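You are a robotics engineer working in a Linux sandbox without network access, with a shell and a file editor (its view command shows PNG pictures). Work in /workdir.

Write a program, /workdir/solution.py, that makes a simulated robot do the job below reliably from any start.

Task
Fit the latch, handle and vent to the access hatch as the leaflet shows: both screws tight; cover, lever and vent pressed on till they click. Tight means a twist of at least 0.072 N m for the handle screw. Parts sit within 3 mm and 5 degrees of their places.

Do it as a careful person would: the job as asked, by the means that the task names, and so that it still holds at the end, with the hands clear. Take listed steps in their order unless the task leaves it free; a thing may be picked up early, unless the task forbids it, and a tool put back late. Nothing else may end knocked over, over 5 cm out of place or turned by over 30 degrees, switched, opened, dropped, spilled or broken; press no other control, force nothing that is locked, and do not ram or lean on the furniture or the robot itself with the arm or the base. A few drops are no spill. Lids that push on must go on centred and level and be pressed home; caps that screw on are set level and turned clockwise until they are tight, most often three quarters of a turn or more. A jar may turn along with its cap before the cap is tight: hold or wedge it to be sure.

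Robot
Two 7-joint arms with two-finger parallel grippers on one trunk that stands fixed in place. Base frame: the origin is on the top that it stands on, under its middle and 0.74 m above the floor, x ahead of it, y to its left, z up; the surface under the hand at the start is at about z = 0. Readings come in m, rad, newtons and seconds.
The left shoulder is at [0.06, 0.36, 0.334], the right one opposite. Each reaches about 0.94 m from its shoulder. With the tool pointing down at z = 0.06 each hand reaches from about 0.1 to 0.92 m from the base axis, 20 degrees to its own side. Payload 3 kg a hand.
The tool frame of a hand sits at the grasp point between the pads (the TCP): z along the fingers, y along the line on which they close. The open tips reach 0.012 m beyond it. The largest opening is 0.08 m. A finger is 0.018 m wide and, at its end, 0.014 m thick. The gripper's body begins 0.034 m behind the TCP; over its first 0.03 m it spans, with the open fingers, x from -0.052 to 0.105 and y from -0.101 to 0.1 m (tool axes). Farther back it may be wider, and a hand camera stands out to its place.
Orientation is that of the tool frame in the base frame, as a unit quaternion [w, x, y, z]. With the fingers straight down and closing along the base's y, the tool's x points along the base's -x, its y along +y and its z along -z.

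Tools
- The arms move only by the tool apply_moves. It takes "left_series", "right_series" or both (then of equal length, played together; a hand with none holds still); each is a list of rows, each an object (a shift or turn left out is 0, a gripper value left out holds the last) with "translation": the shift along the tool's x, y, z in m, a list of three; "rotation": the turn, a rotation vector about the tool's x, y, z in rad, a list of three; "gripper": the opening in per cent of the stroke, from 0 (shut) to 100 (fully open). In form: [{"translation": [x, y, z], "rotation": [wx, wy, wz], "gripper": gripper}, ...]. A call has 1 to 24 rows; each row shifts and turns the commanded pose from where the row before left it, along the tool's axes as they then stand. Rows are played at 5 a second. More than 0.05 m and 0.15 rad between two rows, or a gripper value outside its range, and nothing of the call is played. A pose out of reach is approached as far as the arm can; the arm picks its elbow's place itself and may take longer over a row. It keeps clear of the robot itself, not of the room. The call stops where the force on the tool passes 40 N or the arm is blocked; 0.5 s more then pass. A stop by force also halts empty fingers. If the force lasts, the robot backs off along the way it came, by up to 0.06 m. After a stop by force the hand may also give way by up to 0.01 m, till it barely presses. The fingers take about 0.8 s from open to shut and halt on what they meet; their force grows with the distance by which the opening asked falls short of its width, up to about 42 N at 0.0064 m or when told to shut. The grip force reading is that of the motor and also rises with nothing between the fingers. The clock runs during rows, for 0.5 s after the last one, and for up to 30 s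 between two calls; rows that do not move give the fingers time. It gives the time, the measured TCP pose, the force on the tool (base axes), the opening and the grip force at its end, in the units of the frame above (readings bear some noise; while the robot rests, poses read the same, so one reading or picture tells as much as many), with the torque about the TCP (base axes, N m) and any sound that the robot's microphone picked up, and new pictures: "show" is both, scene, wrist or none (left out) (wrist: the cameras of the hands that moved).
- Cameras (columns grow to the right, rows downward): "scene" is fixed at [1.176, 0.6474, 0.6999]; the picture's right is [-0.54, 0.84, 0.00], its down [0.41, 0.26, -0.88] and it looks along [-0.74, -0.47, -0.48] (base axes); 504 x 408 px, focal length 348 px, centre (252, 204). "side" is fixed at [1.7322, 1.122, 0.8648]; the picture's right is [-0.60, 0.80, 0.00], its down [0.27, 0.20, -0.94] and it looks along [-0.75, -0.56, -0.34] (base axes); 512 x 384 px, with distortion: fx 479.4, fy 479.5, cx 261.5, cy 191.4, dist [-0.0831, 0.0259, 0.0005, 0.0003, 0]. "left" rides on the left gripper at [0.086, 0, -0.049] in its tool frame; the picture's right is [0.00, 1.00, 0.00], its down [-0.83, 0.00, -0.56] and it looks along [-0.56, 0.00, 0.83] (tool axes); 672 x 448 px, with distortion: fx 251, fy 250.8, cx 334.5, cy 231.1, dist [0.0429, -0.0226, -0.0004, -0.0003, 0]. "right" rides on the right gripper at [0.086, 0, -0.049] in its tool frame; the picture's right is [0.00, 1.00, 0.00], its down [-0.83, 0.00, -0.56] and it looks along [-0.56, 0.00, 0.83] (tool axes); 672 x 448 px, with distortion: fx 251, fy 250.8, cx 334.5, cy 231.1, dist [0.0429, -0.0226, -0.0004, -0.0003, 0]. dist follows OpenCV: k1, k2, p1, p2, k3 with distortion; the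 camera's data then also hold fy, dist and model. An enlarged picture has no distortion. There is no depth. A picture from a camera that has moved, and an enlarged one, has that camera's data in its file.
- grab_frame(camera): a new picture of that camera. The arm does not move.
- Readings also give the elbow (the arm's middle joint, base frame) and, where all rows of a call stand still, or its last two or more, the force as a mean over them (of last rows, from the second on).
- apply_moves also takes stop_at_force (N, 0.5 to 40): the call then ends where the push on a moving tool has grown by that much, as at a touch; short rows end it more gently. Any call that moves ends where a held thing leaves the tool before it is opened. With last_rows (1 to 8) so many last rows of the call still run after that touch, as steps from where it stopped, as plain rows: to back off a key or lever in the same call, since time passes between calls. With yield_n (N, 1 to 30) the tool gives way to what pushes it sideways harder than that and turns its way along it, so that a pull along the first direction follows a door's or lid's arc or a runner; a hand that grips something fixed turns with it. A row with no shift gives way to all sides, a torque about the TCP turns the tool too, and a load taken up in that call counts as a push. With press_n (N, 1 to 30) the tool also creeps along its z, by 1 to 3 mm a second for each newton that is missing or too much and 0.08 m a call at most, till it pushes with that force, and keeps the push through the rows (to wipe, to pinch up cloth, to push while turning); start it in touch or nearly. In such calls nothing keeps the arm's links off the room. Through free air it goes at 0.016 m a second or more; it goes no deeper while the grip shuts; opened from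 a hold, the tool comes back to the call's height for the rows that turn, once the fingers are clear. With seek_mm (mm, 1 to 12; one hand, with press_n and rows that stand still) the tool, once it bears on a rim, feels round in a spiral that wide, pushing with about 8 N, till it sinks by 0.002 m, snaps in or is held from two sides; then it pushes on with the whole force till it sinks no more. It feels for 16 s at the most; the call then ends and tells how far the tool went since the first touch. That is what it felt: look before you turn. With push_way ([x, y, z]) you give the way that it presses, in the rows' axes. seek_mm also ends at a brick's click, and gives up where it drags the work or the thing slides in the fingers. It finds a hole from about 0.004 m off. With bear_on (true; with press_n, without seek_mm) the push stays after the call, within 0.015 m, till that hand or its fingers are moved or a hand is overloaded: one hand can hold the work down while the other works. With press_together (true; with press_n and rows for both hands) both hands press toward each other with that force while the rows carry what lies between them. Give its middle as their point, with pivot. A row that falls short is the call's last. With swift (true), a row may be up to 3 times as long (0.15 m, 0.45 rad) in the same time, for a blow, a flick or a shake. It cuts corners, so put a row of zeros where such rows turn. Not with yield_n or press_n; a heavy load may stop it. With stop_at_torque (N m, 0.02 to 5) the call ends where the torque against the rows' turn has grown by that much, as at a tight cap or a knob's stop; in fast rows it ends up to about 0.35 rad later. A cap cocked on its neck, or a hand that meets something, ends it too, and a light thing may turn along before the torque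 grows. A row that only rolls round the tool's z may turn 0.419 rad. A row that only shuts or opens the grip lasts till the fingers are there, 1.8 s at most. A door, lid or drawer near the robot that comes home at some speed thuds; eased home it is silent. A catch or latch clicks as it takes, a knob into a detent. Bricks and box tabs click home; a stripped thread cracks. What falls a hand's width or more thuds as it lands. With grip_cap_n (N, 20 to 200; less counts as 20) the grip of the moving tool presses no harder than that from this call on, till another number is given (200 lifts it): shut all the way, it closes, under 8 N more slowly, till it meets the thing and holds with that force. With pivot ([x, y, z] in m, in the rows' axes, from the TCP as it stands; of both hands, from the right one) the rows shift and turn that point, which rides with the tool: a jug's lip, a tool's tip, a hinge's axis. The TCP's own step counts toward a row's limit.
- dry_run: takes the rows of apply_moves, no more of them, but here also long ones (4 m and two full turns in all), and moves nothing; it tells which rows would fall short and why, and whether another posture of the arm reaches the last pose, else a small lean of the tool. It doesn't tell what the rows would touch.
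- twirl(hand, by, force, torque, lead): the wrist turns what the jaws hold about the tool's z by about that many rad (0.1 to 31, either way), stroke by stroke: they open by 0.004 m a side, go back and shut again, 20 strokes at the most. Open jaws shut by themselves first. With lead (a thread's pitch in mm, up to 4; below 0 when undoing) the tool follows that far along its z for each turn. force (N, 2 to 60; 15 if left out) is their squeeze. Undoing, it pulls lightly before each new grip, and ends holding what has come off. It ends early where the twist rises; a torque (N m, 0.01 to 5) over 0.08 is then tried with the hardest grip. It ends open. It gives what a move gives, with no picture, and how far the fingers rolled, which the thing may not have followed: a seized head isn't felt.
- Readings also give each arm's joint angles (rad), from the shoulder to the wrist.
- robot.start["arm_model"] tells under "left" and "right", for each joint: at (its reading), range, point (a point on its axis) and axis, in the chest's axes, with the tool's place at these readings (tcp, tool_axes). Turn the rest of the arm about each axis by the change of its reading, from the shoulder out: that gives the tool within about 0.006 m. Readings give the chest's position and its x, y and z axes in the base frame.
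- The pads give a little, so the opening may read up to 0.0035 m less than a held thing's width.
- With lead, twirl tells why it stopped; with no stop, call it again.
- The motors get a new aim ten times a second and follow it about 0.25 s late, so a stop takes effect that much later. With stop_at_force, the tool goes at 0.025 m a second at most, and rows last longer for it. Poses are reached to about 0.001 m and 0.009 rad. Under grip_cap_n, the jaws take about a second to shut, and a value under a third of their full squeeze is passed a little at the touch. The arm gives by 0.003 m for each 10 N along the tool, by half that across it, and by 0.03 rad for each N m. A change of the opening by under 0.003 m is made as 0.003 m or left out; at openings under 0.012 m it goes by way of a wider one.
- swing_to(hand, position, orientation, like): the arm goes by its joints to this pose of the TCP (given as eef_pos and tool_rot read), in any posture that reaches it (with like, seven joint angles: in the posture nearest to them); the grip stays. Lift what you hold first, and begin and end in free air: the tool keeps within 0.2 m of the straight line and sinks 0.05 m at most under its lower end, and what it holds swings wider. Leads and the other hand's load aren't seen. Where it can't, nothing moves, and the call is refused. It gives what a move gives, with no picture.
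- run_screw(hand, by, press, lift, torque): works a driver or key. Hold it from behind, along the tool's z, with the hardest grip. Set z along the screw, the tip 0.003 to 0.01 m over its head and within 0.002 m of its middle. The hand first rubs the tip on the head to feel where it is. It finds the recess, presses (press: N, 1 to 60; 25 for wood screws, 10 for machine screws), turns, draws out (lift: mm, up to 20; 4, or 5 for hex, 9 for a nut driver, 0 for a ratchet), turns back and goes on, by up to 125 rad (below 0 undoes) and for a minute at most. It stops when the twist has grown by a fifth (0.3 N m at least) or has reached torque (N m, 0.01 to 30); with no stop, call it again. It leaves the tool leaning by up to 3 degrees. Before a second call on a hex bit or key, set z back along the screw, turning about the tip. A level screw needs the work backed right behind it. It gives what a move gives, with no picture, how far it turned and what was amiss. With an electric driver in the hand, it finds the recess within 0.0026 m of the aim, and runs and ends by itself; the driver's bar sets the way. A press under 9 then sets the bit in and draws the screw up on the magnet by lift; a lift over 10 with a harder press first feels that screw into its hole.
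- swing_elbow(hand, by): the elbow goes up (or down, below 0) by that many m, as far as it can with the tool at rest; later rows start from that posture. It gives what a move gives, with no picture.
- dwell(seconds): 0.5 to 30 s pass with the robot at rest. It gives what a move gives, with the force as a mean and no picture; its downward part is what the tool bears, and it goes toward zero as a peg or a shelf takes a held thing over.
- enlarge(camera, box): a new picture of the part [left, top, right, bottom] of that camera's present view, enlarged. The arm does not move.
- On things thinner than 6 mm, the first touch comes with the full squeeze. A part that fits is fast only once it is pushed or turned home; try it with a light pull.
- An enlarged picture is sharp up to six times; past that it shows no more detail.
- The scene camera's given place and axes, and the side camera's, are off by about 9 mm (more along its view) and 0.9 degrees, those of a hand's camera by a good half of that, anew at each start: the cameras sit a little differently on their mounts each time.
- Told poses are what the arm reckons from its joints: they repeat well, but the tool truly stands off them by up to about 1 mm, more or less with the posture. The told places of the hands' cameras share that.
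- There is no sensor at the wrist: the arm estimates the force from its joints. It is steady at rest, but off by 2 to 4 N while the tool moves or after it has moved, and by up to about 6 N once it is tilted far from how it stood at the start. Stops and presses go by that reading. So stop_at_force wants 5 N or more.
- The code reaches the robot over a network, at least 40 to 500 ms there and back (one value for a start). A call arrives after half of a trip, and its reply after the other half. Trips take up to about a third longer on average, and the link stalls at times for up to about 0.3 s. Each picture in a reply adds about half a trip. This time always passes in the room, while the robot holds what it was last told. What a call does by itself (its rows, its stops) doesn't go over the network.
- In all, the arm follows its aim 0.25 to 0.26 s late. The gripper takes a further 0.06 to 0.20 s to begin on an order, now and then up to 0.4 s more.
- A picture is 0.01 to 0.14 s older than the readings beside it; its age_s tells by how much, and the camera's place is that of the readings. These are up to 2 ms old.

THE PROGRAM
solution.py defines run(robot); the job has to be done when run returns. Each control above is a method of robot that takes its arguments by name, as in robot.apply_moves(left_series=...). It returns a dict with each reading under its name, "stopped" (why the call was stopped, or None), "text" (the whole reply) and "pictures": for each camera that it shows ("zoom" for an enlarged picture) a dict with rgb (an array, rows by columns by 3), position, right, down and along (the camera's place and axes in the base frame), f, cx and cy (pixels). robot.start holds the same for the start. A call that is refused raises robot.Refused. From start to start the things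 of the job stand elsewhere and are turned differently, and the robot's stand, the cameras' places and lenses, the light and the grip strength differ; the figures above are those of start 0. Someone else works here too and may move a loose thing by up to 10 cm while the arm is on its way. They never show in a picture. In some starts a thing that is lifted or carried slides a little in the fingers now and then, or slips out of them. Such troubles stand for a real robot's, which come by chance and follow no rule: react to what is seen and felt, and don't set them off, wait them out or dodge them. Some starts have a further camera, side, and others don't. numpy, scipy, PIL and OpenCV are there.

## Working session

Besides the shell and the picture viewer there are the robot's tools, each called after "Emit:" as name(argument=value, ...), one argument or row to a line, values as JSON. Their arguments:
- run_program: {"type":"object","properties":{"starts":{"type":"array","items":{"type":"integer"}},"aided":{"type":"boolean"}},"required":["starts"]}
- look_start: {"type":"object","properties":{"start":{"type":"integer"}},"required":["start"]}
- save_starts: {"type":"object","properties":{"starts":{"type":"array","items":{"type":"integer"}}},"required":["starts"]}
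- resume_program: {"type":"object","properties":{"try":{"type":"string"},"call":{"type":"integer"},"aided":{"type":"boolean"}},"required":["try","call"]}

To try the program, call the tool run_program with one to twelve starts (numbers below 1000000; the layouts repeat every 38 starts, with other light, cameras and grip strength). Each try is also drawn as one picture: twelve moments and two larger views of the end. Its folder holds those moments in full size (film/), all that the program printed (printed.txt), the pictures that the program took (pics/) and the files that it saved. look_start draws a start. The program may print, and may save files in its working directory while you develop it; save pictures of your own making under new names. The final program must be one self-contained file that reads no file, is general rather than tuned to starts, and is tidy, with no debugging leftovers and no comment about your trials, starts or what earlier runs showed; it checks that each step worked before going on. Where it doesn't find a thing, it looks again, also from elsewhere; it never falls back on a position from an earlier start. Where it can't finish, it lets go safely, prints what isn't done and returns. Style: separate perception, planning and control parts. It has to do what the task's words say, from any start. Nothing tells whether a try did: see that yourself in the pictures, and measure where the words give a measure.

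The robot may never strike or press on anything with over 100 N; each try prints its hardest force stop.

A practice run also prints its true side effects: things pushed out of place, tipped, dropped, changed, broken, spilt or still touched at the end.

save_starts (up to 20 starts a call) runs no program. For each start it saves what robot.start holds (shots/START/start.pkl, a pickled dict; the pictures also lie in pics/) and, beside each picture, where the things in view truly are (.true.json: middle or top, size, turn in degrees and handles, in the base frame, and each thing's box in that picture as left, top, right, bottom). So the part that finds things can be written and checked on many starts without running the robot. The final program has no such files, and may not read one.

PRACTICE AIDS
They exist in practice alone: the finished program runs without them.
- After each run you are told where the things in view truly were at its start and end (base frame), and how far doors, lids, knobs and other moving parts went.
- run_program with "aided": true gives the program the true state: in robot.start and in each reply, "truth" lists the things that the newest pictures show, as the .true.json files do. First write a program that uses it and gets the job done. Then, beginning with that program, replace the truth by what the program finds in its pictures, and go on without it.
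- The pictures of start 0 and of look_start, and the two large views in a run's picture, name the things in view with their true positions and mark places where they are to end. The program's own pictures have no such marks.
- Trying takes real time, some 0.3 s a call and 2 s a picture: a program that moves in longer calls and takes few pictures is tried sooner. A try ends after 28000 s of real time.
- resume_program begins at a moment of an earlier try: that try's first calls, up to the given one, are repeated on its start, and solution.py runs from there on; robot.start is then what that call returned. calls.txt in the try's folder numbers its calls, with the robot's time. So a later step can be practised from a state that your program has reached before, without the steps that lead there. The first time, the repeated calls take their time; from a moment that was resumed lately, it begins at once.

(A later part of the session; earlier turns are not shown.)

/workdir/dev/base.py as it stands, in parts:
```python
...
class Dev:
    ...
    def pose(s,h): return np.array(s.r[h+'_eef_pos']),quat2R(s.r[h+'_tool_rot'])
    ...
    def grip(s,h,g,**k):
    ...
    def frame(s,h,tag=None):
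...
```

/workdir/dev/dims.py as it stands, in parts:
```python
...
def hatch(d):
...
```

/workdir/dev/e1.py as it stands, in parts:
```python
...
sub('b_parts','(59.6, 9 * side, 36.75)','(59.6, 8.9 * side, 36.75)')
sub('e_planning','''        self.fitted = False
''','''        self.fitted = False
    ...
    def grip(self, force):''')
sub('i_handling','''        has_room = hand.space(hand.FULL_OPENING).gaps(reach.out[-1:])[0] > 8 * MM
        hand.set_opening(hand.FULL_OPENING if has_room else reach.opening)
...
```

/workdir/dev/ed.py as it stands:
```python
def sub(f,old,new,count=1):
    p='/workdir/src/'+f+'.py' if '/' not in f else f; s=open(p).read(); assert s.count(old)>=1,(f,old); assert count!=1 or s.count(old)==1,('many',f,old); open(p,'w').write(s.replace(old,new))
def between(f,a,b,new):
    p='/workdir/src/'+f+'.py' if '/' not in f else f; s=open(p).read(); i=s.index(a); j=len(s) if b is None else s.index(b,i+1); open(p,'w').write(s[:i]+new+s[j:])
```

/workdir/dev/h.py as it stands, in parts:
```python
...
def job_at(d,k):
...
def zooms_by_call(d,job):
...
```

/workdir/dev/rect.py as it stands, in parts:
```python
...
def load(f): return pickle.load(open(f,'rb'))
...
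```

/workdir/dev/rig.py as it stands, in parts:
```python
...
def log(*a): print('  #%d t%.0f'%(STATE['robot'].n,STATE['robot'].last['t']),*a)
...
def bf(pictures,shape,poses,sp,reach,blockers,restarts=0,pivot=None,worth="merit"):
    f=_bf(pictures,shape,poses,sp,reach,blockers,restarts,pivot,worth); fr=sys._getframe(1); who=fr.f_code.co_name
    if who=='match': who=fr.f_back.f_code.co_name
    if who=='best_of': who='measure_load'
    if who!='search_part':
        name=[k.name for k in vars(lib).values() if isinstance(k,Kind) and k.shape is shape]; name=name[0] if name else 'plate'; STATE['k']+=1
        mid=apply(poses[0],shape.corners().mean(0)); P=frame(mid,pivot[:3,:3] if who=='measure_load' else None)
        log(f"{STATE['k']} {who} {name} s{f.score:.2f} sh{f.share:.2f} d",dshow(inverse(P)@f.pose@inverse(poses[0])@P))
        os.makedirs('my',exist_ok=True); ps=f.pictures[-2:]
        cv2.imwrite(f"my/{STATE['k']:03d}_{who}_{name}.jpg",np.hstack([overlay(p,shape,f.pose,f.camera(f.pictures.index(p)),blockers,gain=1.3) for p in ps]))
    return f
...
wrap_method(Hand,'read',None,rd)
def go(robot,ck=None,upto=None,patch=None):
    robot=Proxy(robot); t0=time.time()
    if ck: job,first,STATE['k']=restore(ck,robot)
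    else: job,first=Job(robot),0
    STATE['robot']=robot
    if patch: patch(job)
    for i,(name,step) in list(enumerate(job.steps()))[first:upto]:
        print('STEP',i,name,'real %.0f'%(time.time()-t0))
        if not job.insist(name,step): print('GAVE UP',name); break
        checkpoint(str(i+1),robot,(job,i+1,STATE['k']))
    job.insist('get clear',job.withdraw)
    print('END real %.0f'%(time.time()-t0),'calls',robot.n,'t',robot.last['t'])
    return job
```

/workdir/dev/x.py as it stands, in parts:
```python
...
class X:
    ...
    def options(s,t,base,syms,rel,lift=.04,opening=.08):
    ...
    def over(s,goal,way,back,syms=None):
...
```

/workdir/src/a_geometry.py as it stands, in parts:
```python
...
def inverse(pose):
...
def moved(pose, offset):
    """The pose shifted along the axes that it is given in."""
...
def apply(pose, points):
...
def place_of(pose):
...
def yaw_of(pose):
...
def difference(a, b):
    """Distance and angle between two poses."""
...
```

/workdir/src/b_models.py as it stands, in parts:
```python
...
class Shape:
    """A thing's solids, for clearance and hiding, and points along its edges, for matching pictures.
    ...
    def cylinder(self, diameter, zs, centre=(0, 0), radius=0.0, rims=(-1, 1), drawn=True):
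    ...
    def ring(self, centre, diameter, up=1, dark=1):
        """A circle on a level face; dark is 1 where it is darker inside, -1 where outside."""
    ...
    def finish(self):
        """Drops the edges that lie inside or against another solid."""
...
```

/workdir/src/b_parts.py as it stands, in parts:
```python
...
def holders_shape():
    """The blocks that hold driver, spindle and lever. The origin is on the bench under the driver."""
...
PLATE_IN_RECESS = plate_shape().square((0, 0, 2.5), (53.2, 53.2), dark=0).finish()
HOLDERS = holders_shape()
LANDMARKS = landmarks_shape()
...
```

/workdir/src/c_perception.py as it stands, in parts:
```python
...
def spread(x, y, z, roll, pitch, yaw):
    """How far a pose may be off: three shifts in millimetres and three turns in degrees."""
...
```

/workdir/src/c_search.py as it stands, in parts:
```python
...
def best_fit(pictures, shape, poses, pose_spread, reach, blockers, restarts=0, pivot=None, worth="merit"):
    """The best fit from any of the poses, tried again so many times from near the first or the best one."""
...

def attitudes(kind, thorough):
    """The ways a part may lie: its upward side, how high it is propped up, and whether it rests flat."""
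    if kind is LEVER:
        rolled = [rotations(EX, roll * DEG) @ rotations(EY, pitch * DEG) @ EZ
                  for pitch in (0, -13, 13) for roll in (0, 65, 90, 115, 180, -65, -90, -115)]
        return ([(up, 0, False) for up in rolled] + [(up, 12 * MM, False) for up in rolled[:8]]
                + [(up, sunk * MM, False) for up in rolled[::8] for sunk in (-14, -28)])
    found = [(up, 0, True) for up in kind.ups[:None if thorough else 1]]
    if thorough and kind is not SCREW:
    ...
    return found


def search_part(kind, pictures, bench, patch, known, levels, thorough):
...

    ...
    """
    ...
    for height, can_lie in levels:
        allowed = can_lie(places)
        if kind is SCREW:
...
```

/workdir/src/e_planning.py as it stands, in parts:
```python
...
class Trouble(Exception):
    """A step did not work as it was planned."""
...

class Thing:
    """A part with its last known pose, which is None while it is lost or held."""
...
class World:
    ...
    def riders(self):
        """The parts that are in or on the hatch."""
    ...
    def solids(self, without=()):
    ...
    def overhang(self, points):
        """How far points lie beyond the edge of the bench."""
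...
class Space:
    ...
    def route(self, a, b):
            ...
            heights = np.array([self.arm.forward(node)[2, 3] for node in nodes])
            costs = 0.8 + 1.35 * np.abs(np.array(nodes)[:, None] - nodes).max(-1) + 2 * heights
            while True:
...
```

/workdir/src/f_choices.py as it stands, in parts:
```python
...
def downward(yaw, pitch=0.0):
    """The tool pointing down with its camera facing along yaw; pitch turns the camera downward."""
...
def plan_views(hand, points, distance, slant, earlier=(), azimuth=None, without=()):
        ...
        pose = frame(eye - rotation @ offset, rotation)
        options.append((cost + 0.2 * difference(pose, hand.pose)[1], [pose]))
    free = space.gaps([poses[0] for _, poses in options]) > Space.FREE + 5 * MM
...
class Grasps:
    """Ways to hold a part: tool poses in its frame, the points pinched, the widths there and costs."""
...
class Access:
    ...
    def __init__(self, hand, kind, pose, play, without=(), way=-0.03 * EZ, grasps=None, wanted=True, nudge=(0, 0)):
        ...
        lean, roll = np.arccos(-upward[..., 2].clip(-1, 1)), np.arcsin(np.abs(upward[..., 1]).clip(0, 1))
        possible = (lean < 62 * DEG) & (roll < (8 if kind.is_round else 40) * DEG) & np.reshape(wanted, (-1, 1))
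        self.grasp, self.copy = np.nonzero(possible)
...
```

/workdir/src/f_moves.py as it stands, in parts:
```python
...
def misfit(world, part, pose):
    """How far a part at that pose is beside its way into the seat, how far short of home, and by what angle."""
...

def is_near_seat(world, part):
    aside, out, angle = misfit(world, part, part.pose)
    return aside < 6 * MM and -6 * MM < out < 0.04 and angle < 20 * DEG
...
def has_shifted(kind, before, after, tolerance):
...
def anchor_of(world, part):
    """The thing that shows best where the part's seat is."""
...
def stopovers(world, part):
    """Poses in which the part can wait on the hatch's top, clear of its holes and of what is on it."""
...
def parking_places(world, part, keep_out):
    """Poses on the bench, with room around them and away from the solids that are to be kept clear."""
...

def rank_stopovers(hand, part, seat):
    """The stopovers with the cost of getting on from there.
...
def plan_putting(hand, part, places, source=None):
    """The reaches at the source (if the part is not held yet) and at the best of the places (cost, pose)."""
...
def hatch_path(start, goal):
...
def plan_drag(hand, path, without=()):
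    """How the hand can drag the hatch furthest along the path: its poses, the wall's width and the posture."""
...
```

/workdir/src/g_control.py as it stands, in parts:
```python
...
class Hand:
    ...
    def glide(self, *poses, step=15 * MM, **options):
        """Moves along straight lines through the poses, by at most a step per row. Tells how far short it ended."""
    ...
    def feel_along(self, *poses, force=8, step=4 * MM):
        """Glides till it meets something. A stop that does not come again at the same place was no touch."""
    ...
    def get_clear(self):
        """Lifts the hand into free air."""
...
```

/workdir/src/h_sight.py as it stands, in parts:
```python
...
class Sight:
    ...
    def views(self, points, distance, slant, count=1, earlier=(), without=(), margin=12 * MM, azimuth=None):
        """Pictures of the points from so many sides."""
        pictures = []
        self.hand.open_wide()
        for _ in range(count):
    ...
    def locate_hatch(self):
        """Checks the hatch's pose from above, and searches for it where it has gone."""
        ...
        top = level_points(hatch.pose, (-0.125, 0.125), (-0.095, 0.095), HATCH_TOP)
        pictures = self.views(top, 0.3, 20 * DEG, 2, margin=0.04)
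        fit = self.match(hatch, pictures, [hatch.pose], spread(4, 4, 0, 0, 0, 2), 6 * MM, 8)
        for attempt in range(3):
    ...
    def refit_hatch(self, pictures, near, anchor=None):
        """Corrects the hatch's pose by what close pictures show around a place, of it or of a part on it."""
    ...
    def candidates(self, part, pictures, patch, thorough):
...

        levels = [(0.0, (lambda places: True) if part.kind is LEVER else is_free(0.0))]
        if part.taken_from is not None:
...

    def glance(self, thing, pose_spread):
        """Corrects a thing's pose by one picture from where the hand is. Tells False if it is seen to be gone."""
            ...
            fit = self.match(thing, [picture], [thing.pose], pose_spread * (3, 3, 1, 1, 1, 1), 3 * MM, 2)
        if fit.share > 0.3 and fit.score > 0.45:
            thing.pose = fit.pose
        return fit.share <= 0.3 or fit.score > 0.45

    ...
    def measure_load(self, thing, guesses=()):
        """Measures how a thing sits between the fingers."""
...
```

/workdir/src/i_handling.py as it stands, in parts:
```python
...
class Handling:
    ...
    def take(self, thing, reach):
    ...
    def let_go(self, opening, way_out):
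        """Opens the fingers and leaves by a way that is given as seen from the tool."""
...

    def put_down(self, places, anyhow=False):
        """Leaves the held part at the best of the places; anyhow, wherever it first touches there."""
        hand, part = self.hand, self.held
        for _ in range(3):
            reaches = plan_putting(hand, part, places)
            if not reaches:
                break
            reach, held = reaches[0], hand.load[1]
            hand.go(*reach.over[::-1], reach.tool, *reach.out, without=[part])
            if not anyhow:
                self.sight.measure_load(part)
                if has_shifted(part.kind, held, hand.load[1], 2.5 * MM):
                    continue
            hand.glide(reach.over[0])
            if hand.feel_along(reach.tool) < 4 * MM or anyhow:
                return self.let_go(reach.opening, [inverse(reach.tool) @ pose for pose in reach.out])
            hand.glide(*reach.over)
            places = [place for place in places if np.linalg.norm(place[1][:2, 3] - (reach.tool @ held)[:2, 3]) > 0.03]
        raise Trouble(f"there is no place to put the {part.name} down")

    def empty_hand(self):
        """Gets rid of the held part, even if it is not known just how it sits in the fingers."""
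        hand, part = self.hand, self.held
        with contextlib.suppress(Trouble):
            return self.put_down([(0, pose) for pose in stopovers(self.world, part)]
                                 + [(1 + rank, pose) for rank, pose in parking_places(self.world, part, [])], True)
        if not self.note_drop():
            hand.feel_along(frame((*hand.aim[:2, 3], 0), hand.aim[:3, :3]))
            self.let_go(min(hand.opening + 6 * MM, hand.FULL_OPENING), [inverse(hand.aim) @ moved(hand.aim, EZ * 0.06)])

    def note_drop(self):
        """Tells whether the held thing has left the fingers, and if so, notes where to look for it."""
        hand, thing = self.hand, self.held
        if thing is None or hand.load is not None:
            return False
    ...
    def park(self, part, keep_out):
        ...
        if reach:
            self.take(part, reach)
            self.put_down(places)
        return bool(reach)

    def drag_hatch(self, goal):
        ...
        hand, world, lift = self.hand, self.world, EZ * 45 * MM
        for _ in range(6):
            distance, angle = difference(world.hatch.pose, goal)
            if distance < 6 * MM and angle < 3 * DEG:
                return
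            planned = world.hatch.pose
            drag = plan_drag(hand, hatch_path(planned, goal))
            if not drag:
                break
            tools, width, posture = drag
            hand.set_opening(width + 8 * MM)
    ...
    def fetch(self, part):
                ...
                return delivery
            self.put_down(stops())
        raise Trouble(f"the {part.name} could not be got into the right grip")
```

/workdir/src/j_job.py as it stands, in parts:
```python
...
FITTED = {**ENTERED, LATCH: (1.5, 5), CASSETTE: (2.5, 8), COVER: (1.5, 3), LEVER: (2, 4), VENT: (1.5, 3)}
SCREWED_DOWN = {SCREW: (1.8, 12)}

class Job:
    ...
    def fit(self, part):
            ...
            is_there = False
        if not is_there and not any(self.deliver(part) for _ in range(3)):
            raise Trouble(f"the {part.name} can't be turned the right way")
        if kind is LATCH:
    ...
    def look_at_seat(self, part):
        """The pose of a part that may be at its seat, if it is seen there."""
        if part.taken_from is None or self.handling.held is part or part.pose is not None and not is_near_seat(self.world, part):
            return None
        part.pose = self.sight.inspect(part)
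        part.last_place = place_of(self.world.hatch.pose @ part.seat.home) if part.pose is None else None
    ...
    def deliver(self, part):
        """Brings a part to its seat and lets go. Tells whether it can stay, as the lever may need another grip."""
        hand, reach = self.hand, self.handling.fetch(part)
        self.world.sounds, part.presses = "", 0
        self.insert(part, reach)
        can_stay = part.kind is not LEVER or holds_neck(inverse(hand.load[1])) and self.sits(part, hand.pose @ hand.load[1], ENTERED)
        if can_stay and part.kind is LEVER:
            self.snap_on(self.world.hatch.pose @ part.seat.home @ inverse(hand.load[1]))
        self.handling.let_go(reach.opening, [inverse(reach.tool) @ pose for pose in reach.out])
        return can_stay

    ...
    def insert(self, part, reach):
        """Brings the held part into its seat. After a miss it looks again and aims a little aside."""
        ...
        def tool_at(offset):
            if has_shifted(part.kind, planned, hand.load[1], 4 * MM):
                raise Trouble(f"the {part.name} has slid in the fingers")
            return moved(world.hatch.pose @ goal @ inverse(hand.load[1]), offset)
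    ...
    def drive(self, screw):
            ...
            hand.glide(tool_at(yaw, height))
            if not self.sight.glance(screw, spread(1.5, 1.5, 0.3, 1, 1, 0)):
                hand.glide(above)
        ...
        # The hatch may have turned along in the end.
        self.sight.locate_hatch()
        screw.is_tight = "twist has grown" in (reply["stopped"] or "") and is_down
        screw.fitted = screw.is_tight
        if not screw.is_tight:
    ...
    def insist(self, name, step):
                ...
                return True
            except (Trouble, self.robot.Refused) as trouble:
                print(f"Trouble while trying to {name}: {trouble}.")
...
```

```bash
cd /workdir/dev; cat > t49.py <<'EOF'
from h import *
import glob
for d in sorted(glob.glob('/workdir/runs/03[0-2]*')):
  for k in (6,7,8):
    if not os.path.exists(d+f'/my/ck_{k}.pkl'): continue
    try: job=job_at(d,k)
    except Exception as e: print(d,k,'ERR',e); continue
    n=job.robot.n; w=job.world
    calls=[int(l.split()[0]) for l in open(d+'/calls.txt') if 'enlarge' in l and l.split()[0].isdigit()]
    cs=[c for c in calls if c<=n][-2:]; Z=zooms_by_call(d,job); pics=[Z[c] for c in cs]
    for part in w.parts[4:6]:
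        home=w.hatch.pose@part.seat.home
        blockers=w.solids([part])
        t0=time.time()
        fits=[best_fit(pics,SCREW.shape,[moved(home,EZ*o*MM)],spread(0.7,0.7,1,3,3,0),1.5*MM,blockers,0) for o in (0,2,4,6,8,10,12,14)]
        b=max(fits,key=lambda f:f.merit)
        hole=Shape(0.8).ring((0,0,0),6).finish()
        hf=best_fit(pics,hole,[home],spread(.5,.5,.2,0,0,0),1*MM,blockers)
        print(d[-11:],k,part.name[:3],' '.join('%.2f@%.1f'%(f.merit,misfit(w,part,f.pose)[1]/MM) for f in fits),'| best %.2f out %.1f sh %.2f'%(b.merit,misfit(w,part,b.pose)[1]/MM,b.share),'hole %.2f'%hf.score,len(b.pictures),'%.1fs'%(time.time()-t0))
EOF
OMP_NUM_THREADS=1 python3 t49.py 2>&1 | cut -c1-200
```

```text
Traceback (most recent call last):
  File "/workdir/dev/t49.py", line 18, in <module>
    hf=best_fit(pics,hole,[home],spread(.5,.5,.2,0,0,0),1*MM,blockers)
  File "/workdir/src/c_search.py", line 247, in best_fit
    best = max((fit_from(pose, reach) for pose in poses), key=worth)
  File "/workdir/src/c_search.py", line 247, in <genexpr>
    best = max((fit_from(pose, reach) for pose in poses), key=worth)
                ~~~~~~~~^^^^^^^^^^^^^
  File "/workdir/src/c_search.py", line 242, in fit_from
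    points = apply(pose, shape.corners())
                         ~~~~~~~~~~~~~^^
  File "/workdir/src/b_models.py", line 93, in corners
    return np.vstack([apply(pose, (np.vstack([rim + EZ, rim - EZ]) if is_round else signs) * half)
           ~~~~~~~~~^^^^^^^^^^^^^^^^^^^^^^^^^^^^^^^^^^^^^^^^^^^^^^^^^^^^^^^^^^^^^^^^^^^^^^^^^^^^^^
ValueError: need at least one array to concatenate
```

```bash
cd /workdir/dev; cat ../src/b_models.py; sed -i 's/hole=Shape(0.8).ring((0,0,0),6).finish()/hole=Shape(0.8).ring((0,0,0),6).cylinder(5,(-3,-2),drawn=False).finish()/' t49.py; OMP_NUM_THREADS=1 python3 t49.py 2>&1 | cut -c1-200
```

```text
# ======================================================================================
# Models of the things (all sizes in this part are given in millimetres)
# ======================================================================================

class Shape:
    """A thing's solids, for clearance and hiding, and points along its edges, for matching pictures.

    An edge point has a tangent, the normals of the two faces that meet there, the direction in which
    the picture is known to be darker (or zeros), the radius to which the edge is rounded, and a weight.
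    """

    def __init__(self, spacing=2.0):
        self.spacing = spacing * MM
        self.solids = []
        self.edges = np.zeros((0, 17))
        self.owners = []

    def add_edges(self, points, tangents, first, second, radius=0.0, darker=(0, 0, 0), weight=1.0):
        columns = [np.broadcast_to(c, points.shape) for c in (points, tangents, first, second, darker)]
        self.edges = np.vstack([self.edges, np.column_stack(columns + [np.tile((radius, weight), (len(points), 1))])])
        self.owners += [len(self.solids) - 1] * len(points)

    def add_line(self, a, b, first, second, radius=0.0, darker=(0, 0, 0), weight=1.0):
        count = max(2, round(np.linalg.norm(b - a) / self.spacing))
        points = a + np.outer((np.arange(count) + 0.5) / count, b - a)
        self.add_edges(points, unit(b - a), first, second, radius, darker, weight)

    def circle(self, pose, radius):
        count = max(12, round(2 * math.pi * radius / self.spacing))
        outward = rotations(EZ, np.arange(count) * 2 * math.pi / count)[:, :, 0] @ pose[:3, :3].T
        return pose[:3, 3] + radius * outward, np.cross(pose[:3, 2], outward), outward

    def box(self, xs, ys, zs, radius=0.0, drawn=True, rotation=None):
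        low, high = np.array([xs, ys, zs]).T * MM
        pose, half = frame((low + high) / 2, rotation), (high - low) / 2
        self.solids.append((False, pose, half))
        core = half - radius * MM
        for i, j, k in ((0, 1, 2), (1, 2, 0), (2, 0, 1)) if drawn else ():
            for first, second in itertools.product((pose[:3, j], -pose[:3, j]), (pose[:3, k], -pose[:3, k])):
                middle, along = pose[:3, 3] + first * core[j] + second * core[k], pose[:3, i] * core[i]
                self.add_line(middle - along, middle + along, first, second, radius * MM)
        return self

    def cylinder(self, diameter, zs, centre=(0, 0), radius=0.0, rims=(-1, 1), drawn=True):
        size, half = diameter * MM / 2, (zs[1] - zs[0]) * MM / 2
        pose = shift(centre[0] * MM, centre[1] * MM, (zs[0] + zs[1]) * MM / 2)
        self.solids.append((True, pose, np.array([size, size, half])))
        if drawn:
            along = EZ * (half - radius * MM)
            for end in rims:
                points, tangents, outward = self.circle(moved(pose, end * along), size - radius * MM)
                self.add_edges(points, tangents, outward, end * EZ, radius * MM)
            for first, second in itertools.product((EX, -EX), (EY, -EY)):
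                self.add_line(pose[:3, 3] - along, pose[:3, 3] + along, first, second, size)
        return self

    def ring(self, centre, diameter, up=1, dark=1):
        """A circle on a level face; dark is 1 where it is darker inside, -1 where outside."""
        points, tangents, outward = self.circle(frame(np.array(centre) * MM), diameter * MM / 2)
        self.add_edges(points, tangents, up * EZ, up * EZ, darker=-dark * outward)
        return self

    def square(self, centre, size, normal=EZ, dark=1, weight=1.0):
        axes = axes_from(normal, EY if abs(normal[2]) else EZ)
        centre, (u, v) = np.array(centre) * MM, (axes[:, :2] * np.array(size) * MM / 2).T
        for out, along in ((u, v), (-u, v), (v, u), (-v, u)):
            self.add_line(centre + out - along, centre + out + along, normal, normal, 0.0, -dark * unit(out), weight)
        return self

    def finish(self):
        """Drops the edges that lie inside or against another solid."""
        points, _, first, second, _, radius, _ = self.columns()
        surface = points + unit(first + second) * (radius[:, None] + 0.2 * MM)
        buried = np.zeros(len(points), bool)
        for index, (is_round, pose, half) in enumerate(self.solids):
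            buried |= is_inside(is_round, half, apply(inverse(pose), surface)) & (np.array(self.owners) != index)
        self.edges = self.edges[~buried | np.all(first == second, 1)]
        return self

    def columns(self):
        e = self.edges
        return e[:, 0:3], e[:, 3:6], e[:, 6:9], e[:, 9:12], e[:, 12:15], e[:, 15], e[:, 16]

    def placed(self, pose):
        return [(is_round, pose @ own, half) for is_round, own, half in self.solids]

    def corners(self):
        """Points that span the thing's convex hull."""
        signs = np.array(list(itertools.product((-1, 1), repeat=3)))
        rim = rotations(EZ, np.arange(16) * math.pi / 8)[:, :, 0]
        return np.vstack([apply(pose, (np.vstack([rim + EZ, rim - EZ]) if is_round else signs) * half)
                          for is_round, pose, half in self.solids])


def is_inside(is_round, half, points):
    inside = np.all(np.abs(points) <= half, -1)
    return inside & (np.hypot(points[..., 0], points[..., 1]) <= half[0]) if is_round else inside
031_start84 6 fir 0.56@0.9 0.73@3.0 0.84@4.8 0.84@5.3 0.65@7.2 0.41@9.9 0.37@12.3 0.36@13.9 | best 0.84 out 5.3 sh 0.77 hole 0.55 2 0.2s
031_start84 6 sec 0.31@0.1 0.30@1.7 0.28@3.7 0.26@5.7 0.23@8.6 0.22@10.2 0.18@11.9 0.16@13.8 | best 0.31 out 0.1 sh 0.76 hole 0.95 2 0.1s
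031_start84 7 fir 0.58@0.5 0.68@3.1 0.85@4.8 0.80@4.8 0.78@5.6 0.33@9.8 0.27@12.2 0.26@14.1 | best 0.85 out 4.8 sh 0.78 hole 0.60 1 0.2s
031_start84 7 sec 0.27@0.9 0.27@2.0 0.27@4.0 0.24@5.4 0.16@8.1 0.20@10.6 0.20@12.3 0.21@13.9 | best 0.27 out 0.9 sh 0.77 hole 0.95 2 0.2s
031_start93 6 fir 0.63@0.6 0.74@3.3 0.83@4.6 0.83@5.2 0.56@7.3 0.43@10.3 0.42@11.8 0.39@14.1 | best 0.83 out 4.6 sh 0.79 hole 0.48 2 0.2s
031_start93 6 sec 0.41@0.9 0.40@1.7 0.38@3.3 0.26@6.1 0.30@8.2 0.29@9.8 0.26@11.7 0.22@14.1 | best 0.41 out 0.9 sh 0.74 hole 0.97 2 0.2s
031_start93 7 fir 0.58@0.1 0.70@2.9 0.84@4.7 0.76@5.1 0.49@7.9 0.46@10.3 0.46@11.5 0.41@13.3 | best 0.84 out 4.7 sh 0.79 hole 0.60 2 0.2s
031_start93 7 sec 0.51@-0.4 0.74@3.9 0.79@5.0 0.79@5.5 0.59@7.2 0.40@9.7 0.38@12.2 0.38@14.0 | best 0.79 out 5.5 sh 0.79 hole 0.58 2 0.2s
031_start93 8 fir 0.83@0.1 0.80@0.6 0.42@4.5 0.36@5.9 0.29@7.7 0.32@9.6 0.26@11.9 0.27@13.5 | best 0.83 out 0.1 sh 0.73 hole 0.27 2 0.2s
031_start93 8 sec 0.80@0.1 0.80@0.5 0.53@3.0 0.34@6.1 0.28@7.6 0.25@10.1 0.21@12.0 0.21@13.9 | best 0.80 out 0.1 sh 0.80 hole 0.43 2 0.2s
032_start81 6 fir 0.57@0.7 0.76@3.5 0.82@4.7 0.82@5.1 0.45@8.1 0.43@10.0 0.39@11.5 0.37@13.4 | best 0.82 out 5.1 sh 0.79 hole 0.48 2 0.2s
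032_start81 6 sec 0.51@-0.4 0.27@2.5 0.22@4.4 0.19@5.7 0.18@7.9 0.13@9.9 0.19@12.2 0.18@13.8 | best 0.51 out -0.4 sh 0.77 hole 0.96 2 0.1s
032_start81 7 fir 0.61@0.1 0.69@2.7 0.85@4.6 0.86@5.0 0.48@7.6 0.43@10.3 0.42@11.6 0.38@13.3 | best 0.86 out 5.0 sh 0.77 hole 0.62 2 0.2s
032_start81 7 sec 0.62@0.9 0.82@4.0 0.82@4.7 0.83@5.2 0.51@7.7 0.35@9.8 0.29@12.8 0.30@14.4 | best 0.83 out 5.2 sh 0.79 hole 0.51 2 0.2s
032_start81 8 fir 0.79@-0.2 0.76@0.1 0.33@4.3 0.27@6.0 0.26@8.1 0.24@9.7 0.17@12.0 0.21@13.7 | best 0.79 out -0.2 sh 0.77 hole 0.30 2 0.1s
032_start81 8 sec 0.81@-0.0 0.82@0.6 0.45@3.9 0.38@6.0 0.37@8.7 0.40@10.1 0.38@11.4 0.31@14.3 | best 0.82 out 0.6 sh 0.80 hole 0.46 2 0.2s
032_start83 6 fir 0.48@-0.1 0.54@1.9 0.75@4.5 0.75@4.9 0.57@6.7 0.35@10.2 0.33@11.7 0.35@14.3 | best 0.75 out 4.5 sh 0.76 hole 0.54 2 0.2s
032_start83 6 sec 0.28@0.1 0.29@1.5 0.22@3.7 0.19@6.3 0.22@7.5 0.17@9.5 0.15@12.1 0.27@14.8 | best 0.29 out 1.5 sh 0.72 hole 0.82 2 0.1s
032_start83 7 fir 0.49@0.1 0.55@2.2 0.77@4.8 0.77@5.5 0.54@7.1 0.49@9.0 0.33@12.3 0.30@14.4 | best 0.77 out 5.5 sh 0.75 hole 0.65 1 0.1s
032_start83 7 sec 0.36@0.7 0.37@2.4 0.33@3.6 0.25@5.8 0.22@7.7 0.24@10.2 0.25@11.5 0.19@13.8 | best 0.37 out 2.4 sh 0.78 hole 0.76 2 0.2s
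032_start83 8 fir 0.76@0.9 0.78@1.9 0.58@4.0 0.40@6.9 0.41@7.8 0.28@9.5 0.28@12.1 0.27@13.7 | best 0.78 out 1.9 sh 0.71 hole 0.34 2 0.1s
032_start83 8 sec 0.76@0.7 0.76@1.2 0.50@3.7 0.33@6.1 0.29@8.4 0.31@9.8 0.27@11.2 0.26@13.9 | best 0.76 out 0.7 sh 0.77 hole 0.29 2 0.2s
032_start84 6 fir 0.55@0.2 0.65@2.4 0.81@4.6 0.81@5.0 0.57@7.0 0.40@9.7 0.37@11.4 0.33@13.6 | best 0.81 out 5.0 sh 0.76 hole 0.65 2 0.2s
032_start84 6 sec 0.30@0.2 0.31@0.7 0.23@3.3 0.25@6.4 0.19@7.4 0.15@10.4 0.17@11.6 0.15@13.5 | best 0.31 out 0.7 sh 0.76 hole 0.91 2 0.2s
032_start84 7 fir 0.68@0.9 0.70@2.6 0.80@4.8 0.81@5.3 0.64@6.5 0.42@9.2 0.33@11.8 0.28@13.9 | best 0.81 out 5.3 sh 0.81 hole 0.55 2 0.2s
032_start84 7 sec 0.51@-0.5 0.73@2.9 0.85@5.1 0.85@5.5 0.58@6.9 0.34@10.3 0.35@12.0 0.35@13.6 | best 0.85 out 5.5 sh 0.76 hole 0.52 2 0.2s
032_start84 8 fir 0.81@0.3 0.81@1.0 0.79@1.2 0.33@5.4 0.20@8.5 0.20@10.2 0.21@11.3 0.16@13.5 | best 0.81 out 0.3 sh 0.78 hole 0.45 1 0.2s
032_start84 8 sec 0.80@-0.1 0.69@1.0 0.46@4.1 0.33@6.3 0.31@7.9 0.29@9.7 0.26@11.4 0.24@13.9 | best 0.80 out -0.1 sh 0.78 hole 0.47 2 0.2s
```

```bash
cd /workdir/dev; cp -r ../src /tmp/src_c10; cat > e2.py <<'EOF'
from ed import *
# memory
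sub('c_search','allowed = can_lie(places)','allowed = np.array([can_lie(row) for row in places])')
sub('h_sight','(lambda places: True) if part.kind is LEVER','(lambda places: np.ones(len(places), bool)) if part.kind is LEVER')
# screw inspection
sub('b_parts','HOLDERS = holders_shape()','SCREW_HOLE = Shape(0.8).ring((0, 0, 0), 6).cylinder(5, (-3, -2), drawn=False).finish()\nHOLDERS = holders_shape()')
sub('c_search','''def attitudes(kind, thorough):''','''def fits_at_seat(kind, pictures, home, guess, blockers):
    """The believable fits of a part that was left at its seat, where it should be at home."""
    least = 0.5
    if kind is SCREW:
        starts = [moved(home, EZ * out * MM) for out in range(0, 15, 2)]
        fits = [best_fit(pictures, kind.shape, starts, spread(0.7, 0.7, 1, 4, 4, 0), 1.5 * MM, blockers, 0,
                         frame(place_of(home)))]
        # An empty hole looks much like a head, so the screw has to fit better than the hole does.
        least = max(0.55, best_fit(pictures, SCREW_HOLE, [home], spread(0.5, 0.5, 0.2, 0, 0, 0), 1 * MM, blockers).merit)
    else:
        fits = [best_fit(pictures, kind.shape, [home, guess], SEATED_SPREAD, 3 * MM, blockers, 2)]
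    if fits[0].merit < 0.7:
        fits.append(best_fit(pictures, kind.shape, [guess, home], COCKED_SPREAD, 5 * MM, blockers, 8))
        fits[-1].merit -= 0.05
    return [fit for fit in fits if fit.merit > least]


def attitudes(kind, thorough):''')
between('h_sight','        pictures = []\n        for azimuth in azimuths',None,'''        tall = [] if kind is not SCREW else [other for other in world.parts if other.kind is SPINDLE]
        ignored = [thing for thing in (world.hatch, *world.riders())[kind is LATCH:] if thing not in tall]
        pictures = []
        for azimuth in azimuths:
            pictures += self.views(points, 0.13 + kind.radius, (45 if kind is LATCH else 32) * DEG, 1, pictures,
                                   ignored, 25 * MM, azimuth)
        before, part.pose = part.pose, home
        try:
            self.refit_hatch(pictures, points.mean(0), world.hatch if kind is COVER else anchor_of(world, part))
        finally:
            home, part.pose = part.pose, before
        fits = fits_at_seat(kind, pictures, home, guess, world.solids([part, world.hatch] if kind is CASSETTE else [part]))
        fits = [fit for fit in fits if misfit(world, part, fit.pose)[1] > -2.2 * MM]
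        return max(fits, key=lambda fit: fit.merit).pose if fits else None
''')
sub('j_job','SCREWED_DOWN = {SCREW: (1.8, 12)}','SCREWED_DOWN = {SCREW: (2.5, 12)}')
sub('h_sight','''    def glance(self, thing, pose_spread):''','''    def glance(self, thing, pose_spread, least=0.45):''')
sub('h_sight','''        if fit.share > 0.3 and fit.score > 0.45:
            thing.pose = fit.pose
        return fit.share <= 0.3 or fit.score > 0.45''','''        if fit.share > 0.3 and fit.score > least:
            thing.pose = fit.pose
        return fit.share <= 0.3 or fit.score > least''')
sub('j_job','self.sight.glance(screw, spread(1.5, 1.5, 0.3, 1, 1, 0))','self.sight.glance(screw, spread(1.5, 1.5, 0.3, 1, 1, 0), 0.55)')
sub('j_job','''        if part.taken_from is None or self.handling.held is part or part.pose is not None and not is_near_seat(self.world, part):
            return None
''','''        if part.taken_from is None or self.handling.held is part or not may_be_at_seat(self.world, part):
            return None
''')
sub('f_moves','''def is_near_seat(world, part):
    aside''','''def may_be_at_seat(world, part):
    if part.pose is None:
        seat = place_of(world.hatch.pose @ part.seat.home)
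        return part.last_place is None or np.linalg.norm((part.last_place - seat)[:2]) < 0.06
    aside''')
# putting down
sub('f_choices','''        possible = (lean < 62 * DEG) & (roll < (8 if kind.is_round else 40) * DEG) & np.reshape(wanted, (-1, 1))''',
'''        most_roll = 8 * DEG if kind.is_round and len(grasps.costs) > 1 else 40 * DEG
        possible = (lean < 62 * DEG) & (roll < most_roll) & np.reshape(wanted, (-1, 1))''')
sub('f_moves','''def rank_stopovers(''','''def as_held(hand, pose):
    """The pose in which the held part is when the fingers come straight down at the place of another pose."""
    kind, held = hand.load
    tool = frame((0, 0, Grasps.TIP), downward(yaw_of(pose)))
    lowest = min(apply(tool @ held, kind.corners)[:, 2].min(), 0)
    offset = apply(pose, kind.middle) - apply(tool @ held, kind.middle)
    return moved(tool @ held, (*offset[:2], apply(pose, kind.corners)[:, 2].min() + 1 * MM - lowest))


def rank_stopovers(''')
between('i_handling','    def put_down(self, places, anyhow=False):','    def note_drop','''    def put_down(self, places, anyhow=False):
        """Leaves the held part at the best of the places, or wherever it first touches there. Tells if it did."""
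        hand, part = self.hand, self.held
        for _ in range(3):
            reaches = plan_putting(hand, part, places)
            if not reaches:
                break
            reach, held = reaches[0], hand.load[1]
            hand.go(*reach.over[::-1], reach.tool, *reach.out, without=[part])
            if not anyhow:
                self.sight.measure_load(part)
                if has_shifted(part.kind, held, hand.load[1], 2.5 * MM):
                    continue
            hand.glide(reach.over[0])
            if hand.feel_along(reach.tool) < 4 * MM or anyhow:
                self.let_go(reach.opening, [inverse(reach.tool) @ pose for pose in reach.out])
                return True
            hand.glide(*reach.over)
            places = [place for place in places if np.linalg.norm(place[1][:2, 3] - (reach.tool @ held)[:2, 3]) > 0.03]
        return False

    def empty_hand(self):
        """Gets rid of the held part, even if it is not known just how it sits in the fingers."""
        hand, part = self.hand, self.held
        places = [(0, pose) for pose in stopovers(self.world, part)]
        places += [(1 + rank, pose) for rank, pose in parking_places(self.world, part, [])]
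        with contextlib.suppress(Trouble):
            if self.put_down(places, True) or self.put_down([(cost, as_held(hand, pose)) for cost, pose in places], True):
                return
        if not self.note_drop():
            hand.feel_along(frame((*hand.aim[:2, 3], 0), hand.aim[:3, :3]))
            self.let_go(min(hand.opening + 6 * MM, hand.FULL_OPENING), [inverse(hand.aim) @ moved(hand.aim, EZ * 0.06)])

''')
sub('i_handling','''            self.take(part, reach)
            self.put_down(places)
''','''            self.take(part, reach)
            if not self.put_down(places):
                self.empty_hand()
''')
sub('i_handling','''            self.put_down(stops())
''','''            if not self.put_down(stops()):
                self.empty_hand()
''')
# drag
sub('i_handling','''        for _ in range(6):
            distance, angle = difference(world.hatch.pose, goal)
            if distance < 6 * MM and angle < 3 * DEG:
                return
            planned = world.hatch.pose
            drag = plan_drag(hand, hatch_path(planned, goal))
            if not drag:
                break
''','''        for stroke in range(5):
            distance, angle = difference(world.hatch.pose, goal)
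            if distance + 0.12 * angle < (8 + 3 * stroke) * MM:
                return
            planned = world.hatch.pose
            drag = plan_drag(hand, hatch_path(planned, goal))
            if not drag and stroke:
                return
            if not drag:
                raise Trouble("the hatch could not be slid to where it is needed")
''')
sub('i_handling','''            self.sight.locate_hatch()
        raise Trouble("the hatch could not be slid to where it is needed")
''','''            self.sight.locate_hatch()
''')
# low looks with a load
sub('h_sight','''        pictures = self.views(top, 0.3, 20 * DEG, 2, margin=0.04)
''','''        pictures = self.views(top, 0.3 if self.hand.load is None else 0.2, 20 * DEG, 2, margin=0.06)
''')
sub('f_choices','''        options.append((cost + 0.2 * difference(pose, hand.pose)[1], [pose]))''','''        if hand.load is not None:
            cost += 8 * pose[2, 3] + 30 * max(0.0, hand.world.overhang(place_of(pose)) + 0.06)
        options.append((cost + 0.2 * difference(pose, hand.pose)[1], [pose]))''')
sub('e_planning','''.max(-1) + 2 * heights''','''.max(-1) + (2 if self.load is None else 6) * heights''')
# slid
sub('e_planning','''class Thing:''','''class Slid(Trouble):
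    """A part no longer sits in the fingers as the plan has it."""


class Thing:''')
sub('j_job','''        if not is_there and not any(self.deliver(part) for _ in range(3)):
            raise Trouble(f"the {part.name} can't be turned the right way")''','''        if not is_there and not any(self.deliver(part) for _ in range(5)):
            raise Trouble(f"the {part.name} can't be held the right way")''')
sub('j_job','''        """Brings a part to its seat and lets go. Tells whether it can stay, as the lever may need another grip."""''','''        """Brings a part to its seat and lets go. Tells False if that takes a new plan or another grip."""''')
sub('j_job','''        self.insert(part, reach)
        can_stay''','''        try:
            self.insert(part, reach)
        except Slid:
            hand.get_clear()
            return False
        can_stay''')
sub('j_job','raise Trouble(f"the {part.name} has slid in the fingers")','raise Slid(f"the {part.name} has slid in the fingers")')
sub('j_job','except (Trouble, self.robot.Refused) as trouble:','except Exception as trouble:')
sub('/workdir/dev/rig.py','''def go(robot,''','''import traceback
def traced(f):
    def g(*a,**k):
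        try: return f(*a,**k)
        except Trouble: raise
        except Exception as e:
            if 'Refused' not in type(e).__name__: print('Trouble BUG',traceback.format_exc()[-100:]); print('TRACE',traceback.format_exc())
            raise
    return g
for nm in ('get_ready','fit','tighten_screws','recover','withdraw'): setattr(Job,nm,traced(getattr(Job,nm)))
_si=lib.Slid.__init__
def si(s,*a): log('SLID',*a); _si(s,*a)
lib.Slid.__init__=si
def go(robot,''')
sub('/workdir/dev/rig.py',"    if who=='best_of': who='measure_load'\n","    if who=='best_of': who='measure_load'\n    if who=='fits_at_seat': who='inspect'\n")
sub('/workdir/dev/rig.py',"name=name[0] if name else 'plate'","name=name[0] if name else 'hole' if shape is SCREW_HOLE else 'plate'")
EOF
python3 e2.py; cat lib.py; grep -n "is_near_seat" ../src/*.py; cat t40.py t41.py; cat o1 | cut -c1-220
```

```text
import glob as _g
for _f in sorted(_g.glob('/workdir/src/*.py')):
    exec(compile(open(_f).read(),_f,'exec'))
import pickle,json,time,os,sys
np.set_printoptions(precision=4, suppress=True, linewidth=170)
from data import *
# why does an access fail?
def why(A,L,limit=400):
    c=collections.Counter(); ex={}
    rows=np.argsort(A.costs)[:limit]
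    for row in rows:
        if A.costs[row]==np.inf: break
        tool=A.tools[row]; e=Space(L.world,L.arm,A.openings[row],None,A.without)
        J=L.arm.postures(tool)
        if not len(J): c['noik']+=1; continue
        J2=J[L.arm.slack(J)>0.1]
        if not len(J2): c['slack']+=1; continue
        g=e.arm_gaps(J2)
        if g.max()<0: c['armgap']+=1; ex['armgap']=max(ex.get('armgap',-9),g.max()); continue
        r=A.reach(row)
        if r: c['ok']+=1; continue
        held=inverse(A.kind.symmetries[A.copy[row]]@A.grasps.poses[A.grasp[row]])
        out=A.way_out(e,tool); over=out and A.way_over(Space(L.world,L.arm,A.grasps.widths[A.grasp[row]],(A.kind,held),A.without),tool)
        if not out: c['noout']+=1
        elif not over: c['noover']+=1
        else:
            k='chain'+''.join('1' if len(e.postures(*ps)[0]) else '0' for ps in([out[-1]],[over[-1]],[*out[::-1],tool],[tool,*over])); c[k]+=1
    return dict(c),ex
if __name__=='__main__':
  for n in (21,6,8):
    w,L,T=full_world(n); w.is_surveyed=True
    print(n,L.side,'bench',show(w.bench))
    if n==21:
        sp=T['spindle']
        for A in itertools.islice(sources(L,sp),2): print(' src',why(A,L))
        print(' seat',why(seat_accesses(L,sp)[0][1],L,150))
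    else:
        d=w.driver; A=Access(L,DRIVER,d.pose,20*MM,[d],-0.08*EZ,wanted=grasps_of(DRIVER).poses[:,2,2]<-0.999); print(len(A.costs),A.costs,why(A,L))
from t40 import *
def detail(space,J):
    arm=space.arm; links=arm.links(J); centres,tools=arm.spheres(links),links[:,7]@arm.tool
    moving,lower,outer=arm.sphere_links>=2,arm.sphere_links<=2,arm.sphere_links>=5
    D=space.obstacles.distances(centres[:,moving])-arm.radii[moving,None]
    own=(np.linalg.norm(centres[:,outer,None]-centres[:,None,arm.sphere_links<=1],axis=-1)-arm.radii[outer,None]-arm.radii[arm.sphere_links<=1])
    in_tool=(centres[:,lower]-tools[:,None,:3,3])@tools[:,:3,:3]; hand=space.hand.distances(in_tool).min(-1)-arm.radii[lower]
    g=space.arm_gaps(J); i=np.argmax(g); s,o=np.unravel_index(np.argmin(D[i]),D[i].shape)
    return 'gap %.0f room %.0f (sphere %d obst %d at %s) own %.0f hand %.0f'%(g[i]/MM,D[i].min()/MM,s,o,(space.obstacles.poses[o,:3,3]*1000).round(),own[i].min()/MM,hand[i].min()/MM), J[i].round(2)
if __name__=='__main__':
  for n in (21,3):
    w,L,T=full_world(n); w.is_surveyed=True
    print(n,'bench',show(w.bench),'shoulder',L.arm.shoulder.round(3),'spindle',show(T['spindle'].pose))
    sp=T['spindle']; e=L.space(0.016,[sp]); top=place_of(sp.pose)+EZ*.027
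    for lean in (0,15,30):
      for yaw in range(0,360,45):
        t=frame(top,downward(yaw*DEG+yaw_of(w.bench),lean*DEG)); J=L.arm.postures(t); J=J[L.arm.slack(J)>0.1]
        print(lean,yaw,'handgap %.0f'%(e.hand_gaps([t])[0]/MM),len(J),*(detail(e,J) if len(J) else ()))
0 spi:22/22 ros:30/30 (fir:7/7) fir:46/37 way:second screw HATCH [90. -0.] 0 (sec:7/8) sec:46/38 (lev:1/0) lev:45/45 63s
1 (lat:8/8) spi:23/22 (fir:1/1) fir:46/37 (sec:0/0) sec:46/37 (lev:7/7) <45/45> lev:0/0 70s
2 park latch [520, -30] park cassette [535, 60] HATCH [15. 60.] 75 spi:23/23 (fir:8/7) fir:46/38 (sec:38/38) sec:46/38 (lev:30/30) lev:45/45 49s
3 park latch [520, 15] HATCH [ 45. 120.] 15 spi:22/23 way:first screw HATCH [  0. -30.] 0 (fir:1/1) fir:46/38 way:second screw [no way 0] FAIL second screw 55s
4 (fir:8/7) fir:46/37 (sec:16/16) sec:46/37 (lev:7/8) <45/45> lev:0/0 45s
5 (fir:1/1) fir:46/37 way:second screw HATCH [60.  0.] 0 (sec:8/8) sec:46/38 (lev:10/8) <45/45> lev:0/0 way:vent HATCH [-15.  30.] 15 81s
6 spi:23/22 (fir:1/1) fir:46/37 (sec:0/0) sec:46/37 (lev:8/15) lev:45/45 ven:23/22 43s
7 spi:23/22 way:cassette HATCH [-0. 45.] 30 cas:30/30 (fir:1/1) fir:46/37 (sec:8/8) sec:46/37 (lev:8/7) <30/60> lev:0/0 75s
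8 spi:22/23 (fir:1/1) fir:46/37 (sec:31/31) sec:46/37 <45/45> lev:7/8 39s
9 spi:22/22 (fir:1/1) fir:46/37 (sec:7/7) sec:46/37 lev:23/23 28s
10 spi:22/23 (fir:0/0) fir:46/38 (sec:8/8) sec:46/38 (lev:16/8) <45/45> lev:0/0 45s
11 spi:23/23 (fir:8/7) fir:46/38 (sec:31/31) sec:46/38 (lev:37/52) lev:30/60 49s
12 spi:23/22 (fir:7/7) fir:46/37 (sec:7/7) sec:46/37 lev:22/23 36s
13 way:first screw park vent [520, 135] HATCH [45. -0.] 0 (fir:22/22) fir:46/37 (sec:31/31) sec:46/37 <36/52> lev:7/7 ven:23/22 47s
14 spi:22/23 (fir:1/1) fir:46/38 (sec:1/1) sec:46/38 (lev:21/15) <45/45> lev:0/0 46s
15 park latch [520, 45] HATCH [-30.  90.] 30 spi:22/22 ros:44/45 (fir:22/22) fir:46/37 way:second screw [no way 17] FAIL second screw 54s
16 (lat:7/8) spi:23/22 (fir:7/8) fir:46/37 (sec:8/8) sec:46/37 (lev:31/30) <30/60> lev:7/7 55s
17 spi:23/22 (fir:23/23) fir:46/37 (sec:8/8) sec:46/37 (lev:2/0) <45/45> lev:7/8 36s
18 spi:22/22 (fir:16/16) fir:46/37 (sec:8/8) sec:46/37 (lev:13/22) <45/45> lev:0/0 41s
19 spi:23/23 (fir:1/1) fir:46/38 (sec:1/1) sec:46/37 (lev:15/15) <45/45> lev:0/0 43s
20 [no hatch move] 2s
21 spi:22/23 (fir:1/1) fir:46/38 (sec:1/1) sec:46/38 (lev:15/15) <45/45> lev:0/0 48s
22 spi:23/23 (fir:8/8) fir:46/38 (sec:7/7) sec:46/38 way:lever [no way 1] FAIL lever 32s
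23 park latch [505, 210] park first screw [535, 0] park rose cover [400, 165] HATCH [ 0. 75.] 45 spi:23/22 (fir:15/0) fir:46/38 (sec:7/7) sec:46/38 (lev:27/0) lev:45/45 52s
24 spi:23/23 way:first screw HATCH [45. 15.] 0 (fir:8/8) fir:46/38 (sec:7/7) sec:46/38 (lev:14/15) lev:45/45 way:vent HATCH [-15.  30.] 15 ven:30/30 62s
25 spi:23/23 (fir:29/29) fir:46/38 (sec:29/29) sec:46/38 (lev:23/0) lev:30/60 43s
26 spi:22/23 (fir:14/14) fir:46/38 way:second screw HATCH [45. -0.] 0 (sec:37/37) sec:46/38 lev:24/45 38s
27 spi:22/23 (fir:7/8) fir:46/38 (sec:16/16) sec:46/38 lev:2/7 33s
28 spi:22/23 (fir:1/1) fir:46/38 way:second screw HATCH [45.  0.] 0 (sec:22/22) sec:46/38 lev:14/60 52s
29 spi:23/23 way:first screw HATCH [60. -0.] 0 (fir:8/7) fir:46/38 (sec:1/1) sec:46/37 <24/7> lev:0/0 48s
30 spi:23/22 (fir:1/1) fir:46/37 (sec:14/14) sec:46/37 <38/53> lev:0/0 39s
31 spi:22/23 (fir:1/1) fir:46/38 (sec:2/2) sec:46/38 way:lever [no way 0] FAIL lever 28s
32 spi:22/23 ros:23/23 (fir:14/14) fir:46/38 (sec:1/1) sec:46/38 (lev:10/7) <45/45> lev:0/0 43s
33 spi:23/23 (fir:0/0) fir:46/38 (sec:31/31) sec:46/37 (lev:24/22) <45/45> lev:0/0 35s
34 spi:22/23 (fir:1/1) fir:46/38 (sec:1/1) sec:46/38 (lev:22/23) <45/45> lev:0/0 35s
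35 spi:23/23 ros:30/30 (fir:8/7) fir:46/38 (sec:8/8) sec:46/38 (lev:7/8) <45/45> lev:0/0 38s
36 (fir:7/7) fir:46/38 way:second screw HATCH [30. -0.] 0 (sec:16/16) sec:46/38 lev:7/8 ven:22/22 35s
37 spi:22/23 way:cassette park lever [235, 210] HATCH [-30.   0.] 0 (cas:38/38) (fir:7/8) fir:46/38 (sec:23/23) sec:46/38 <45/45> lev:0/0 74s
```

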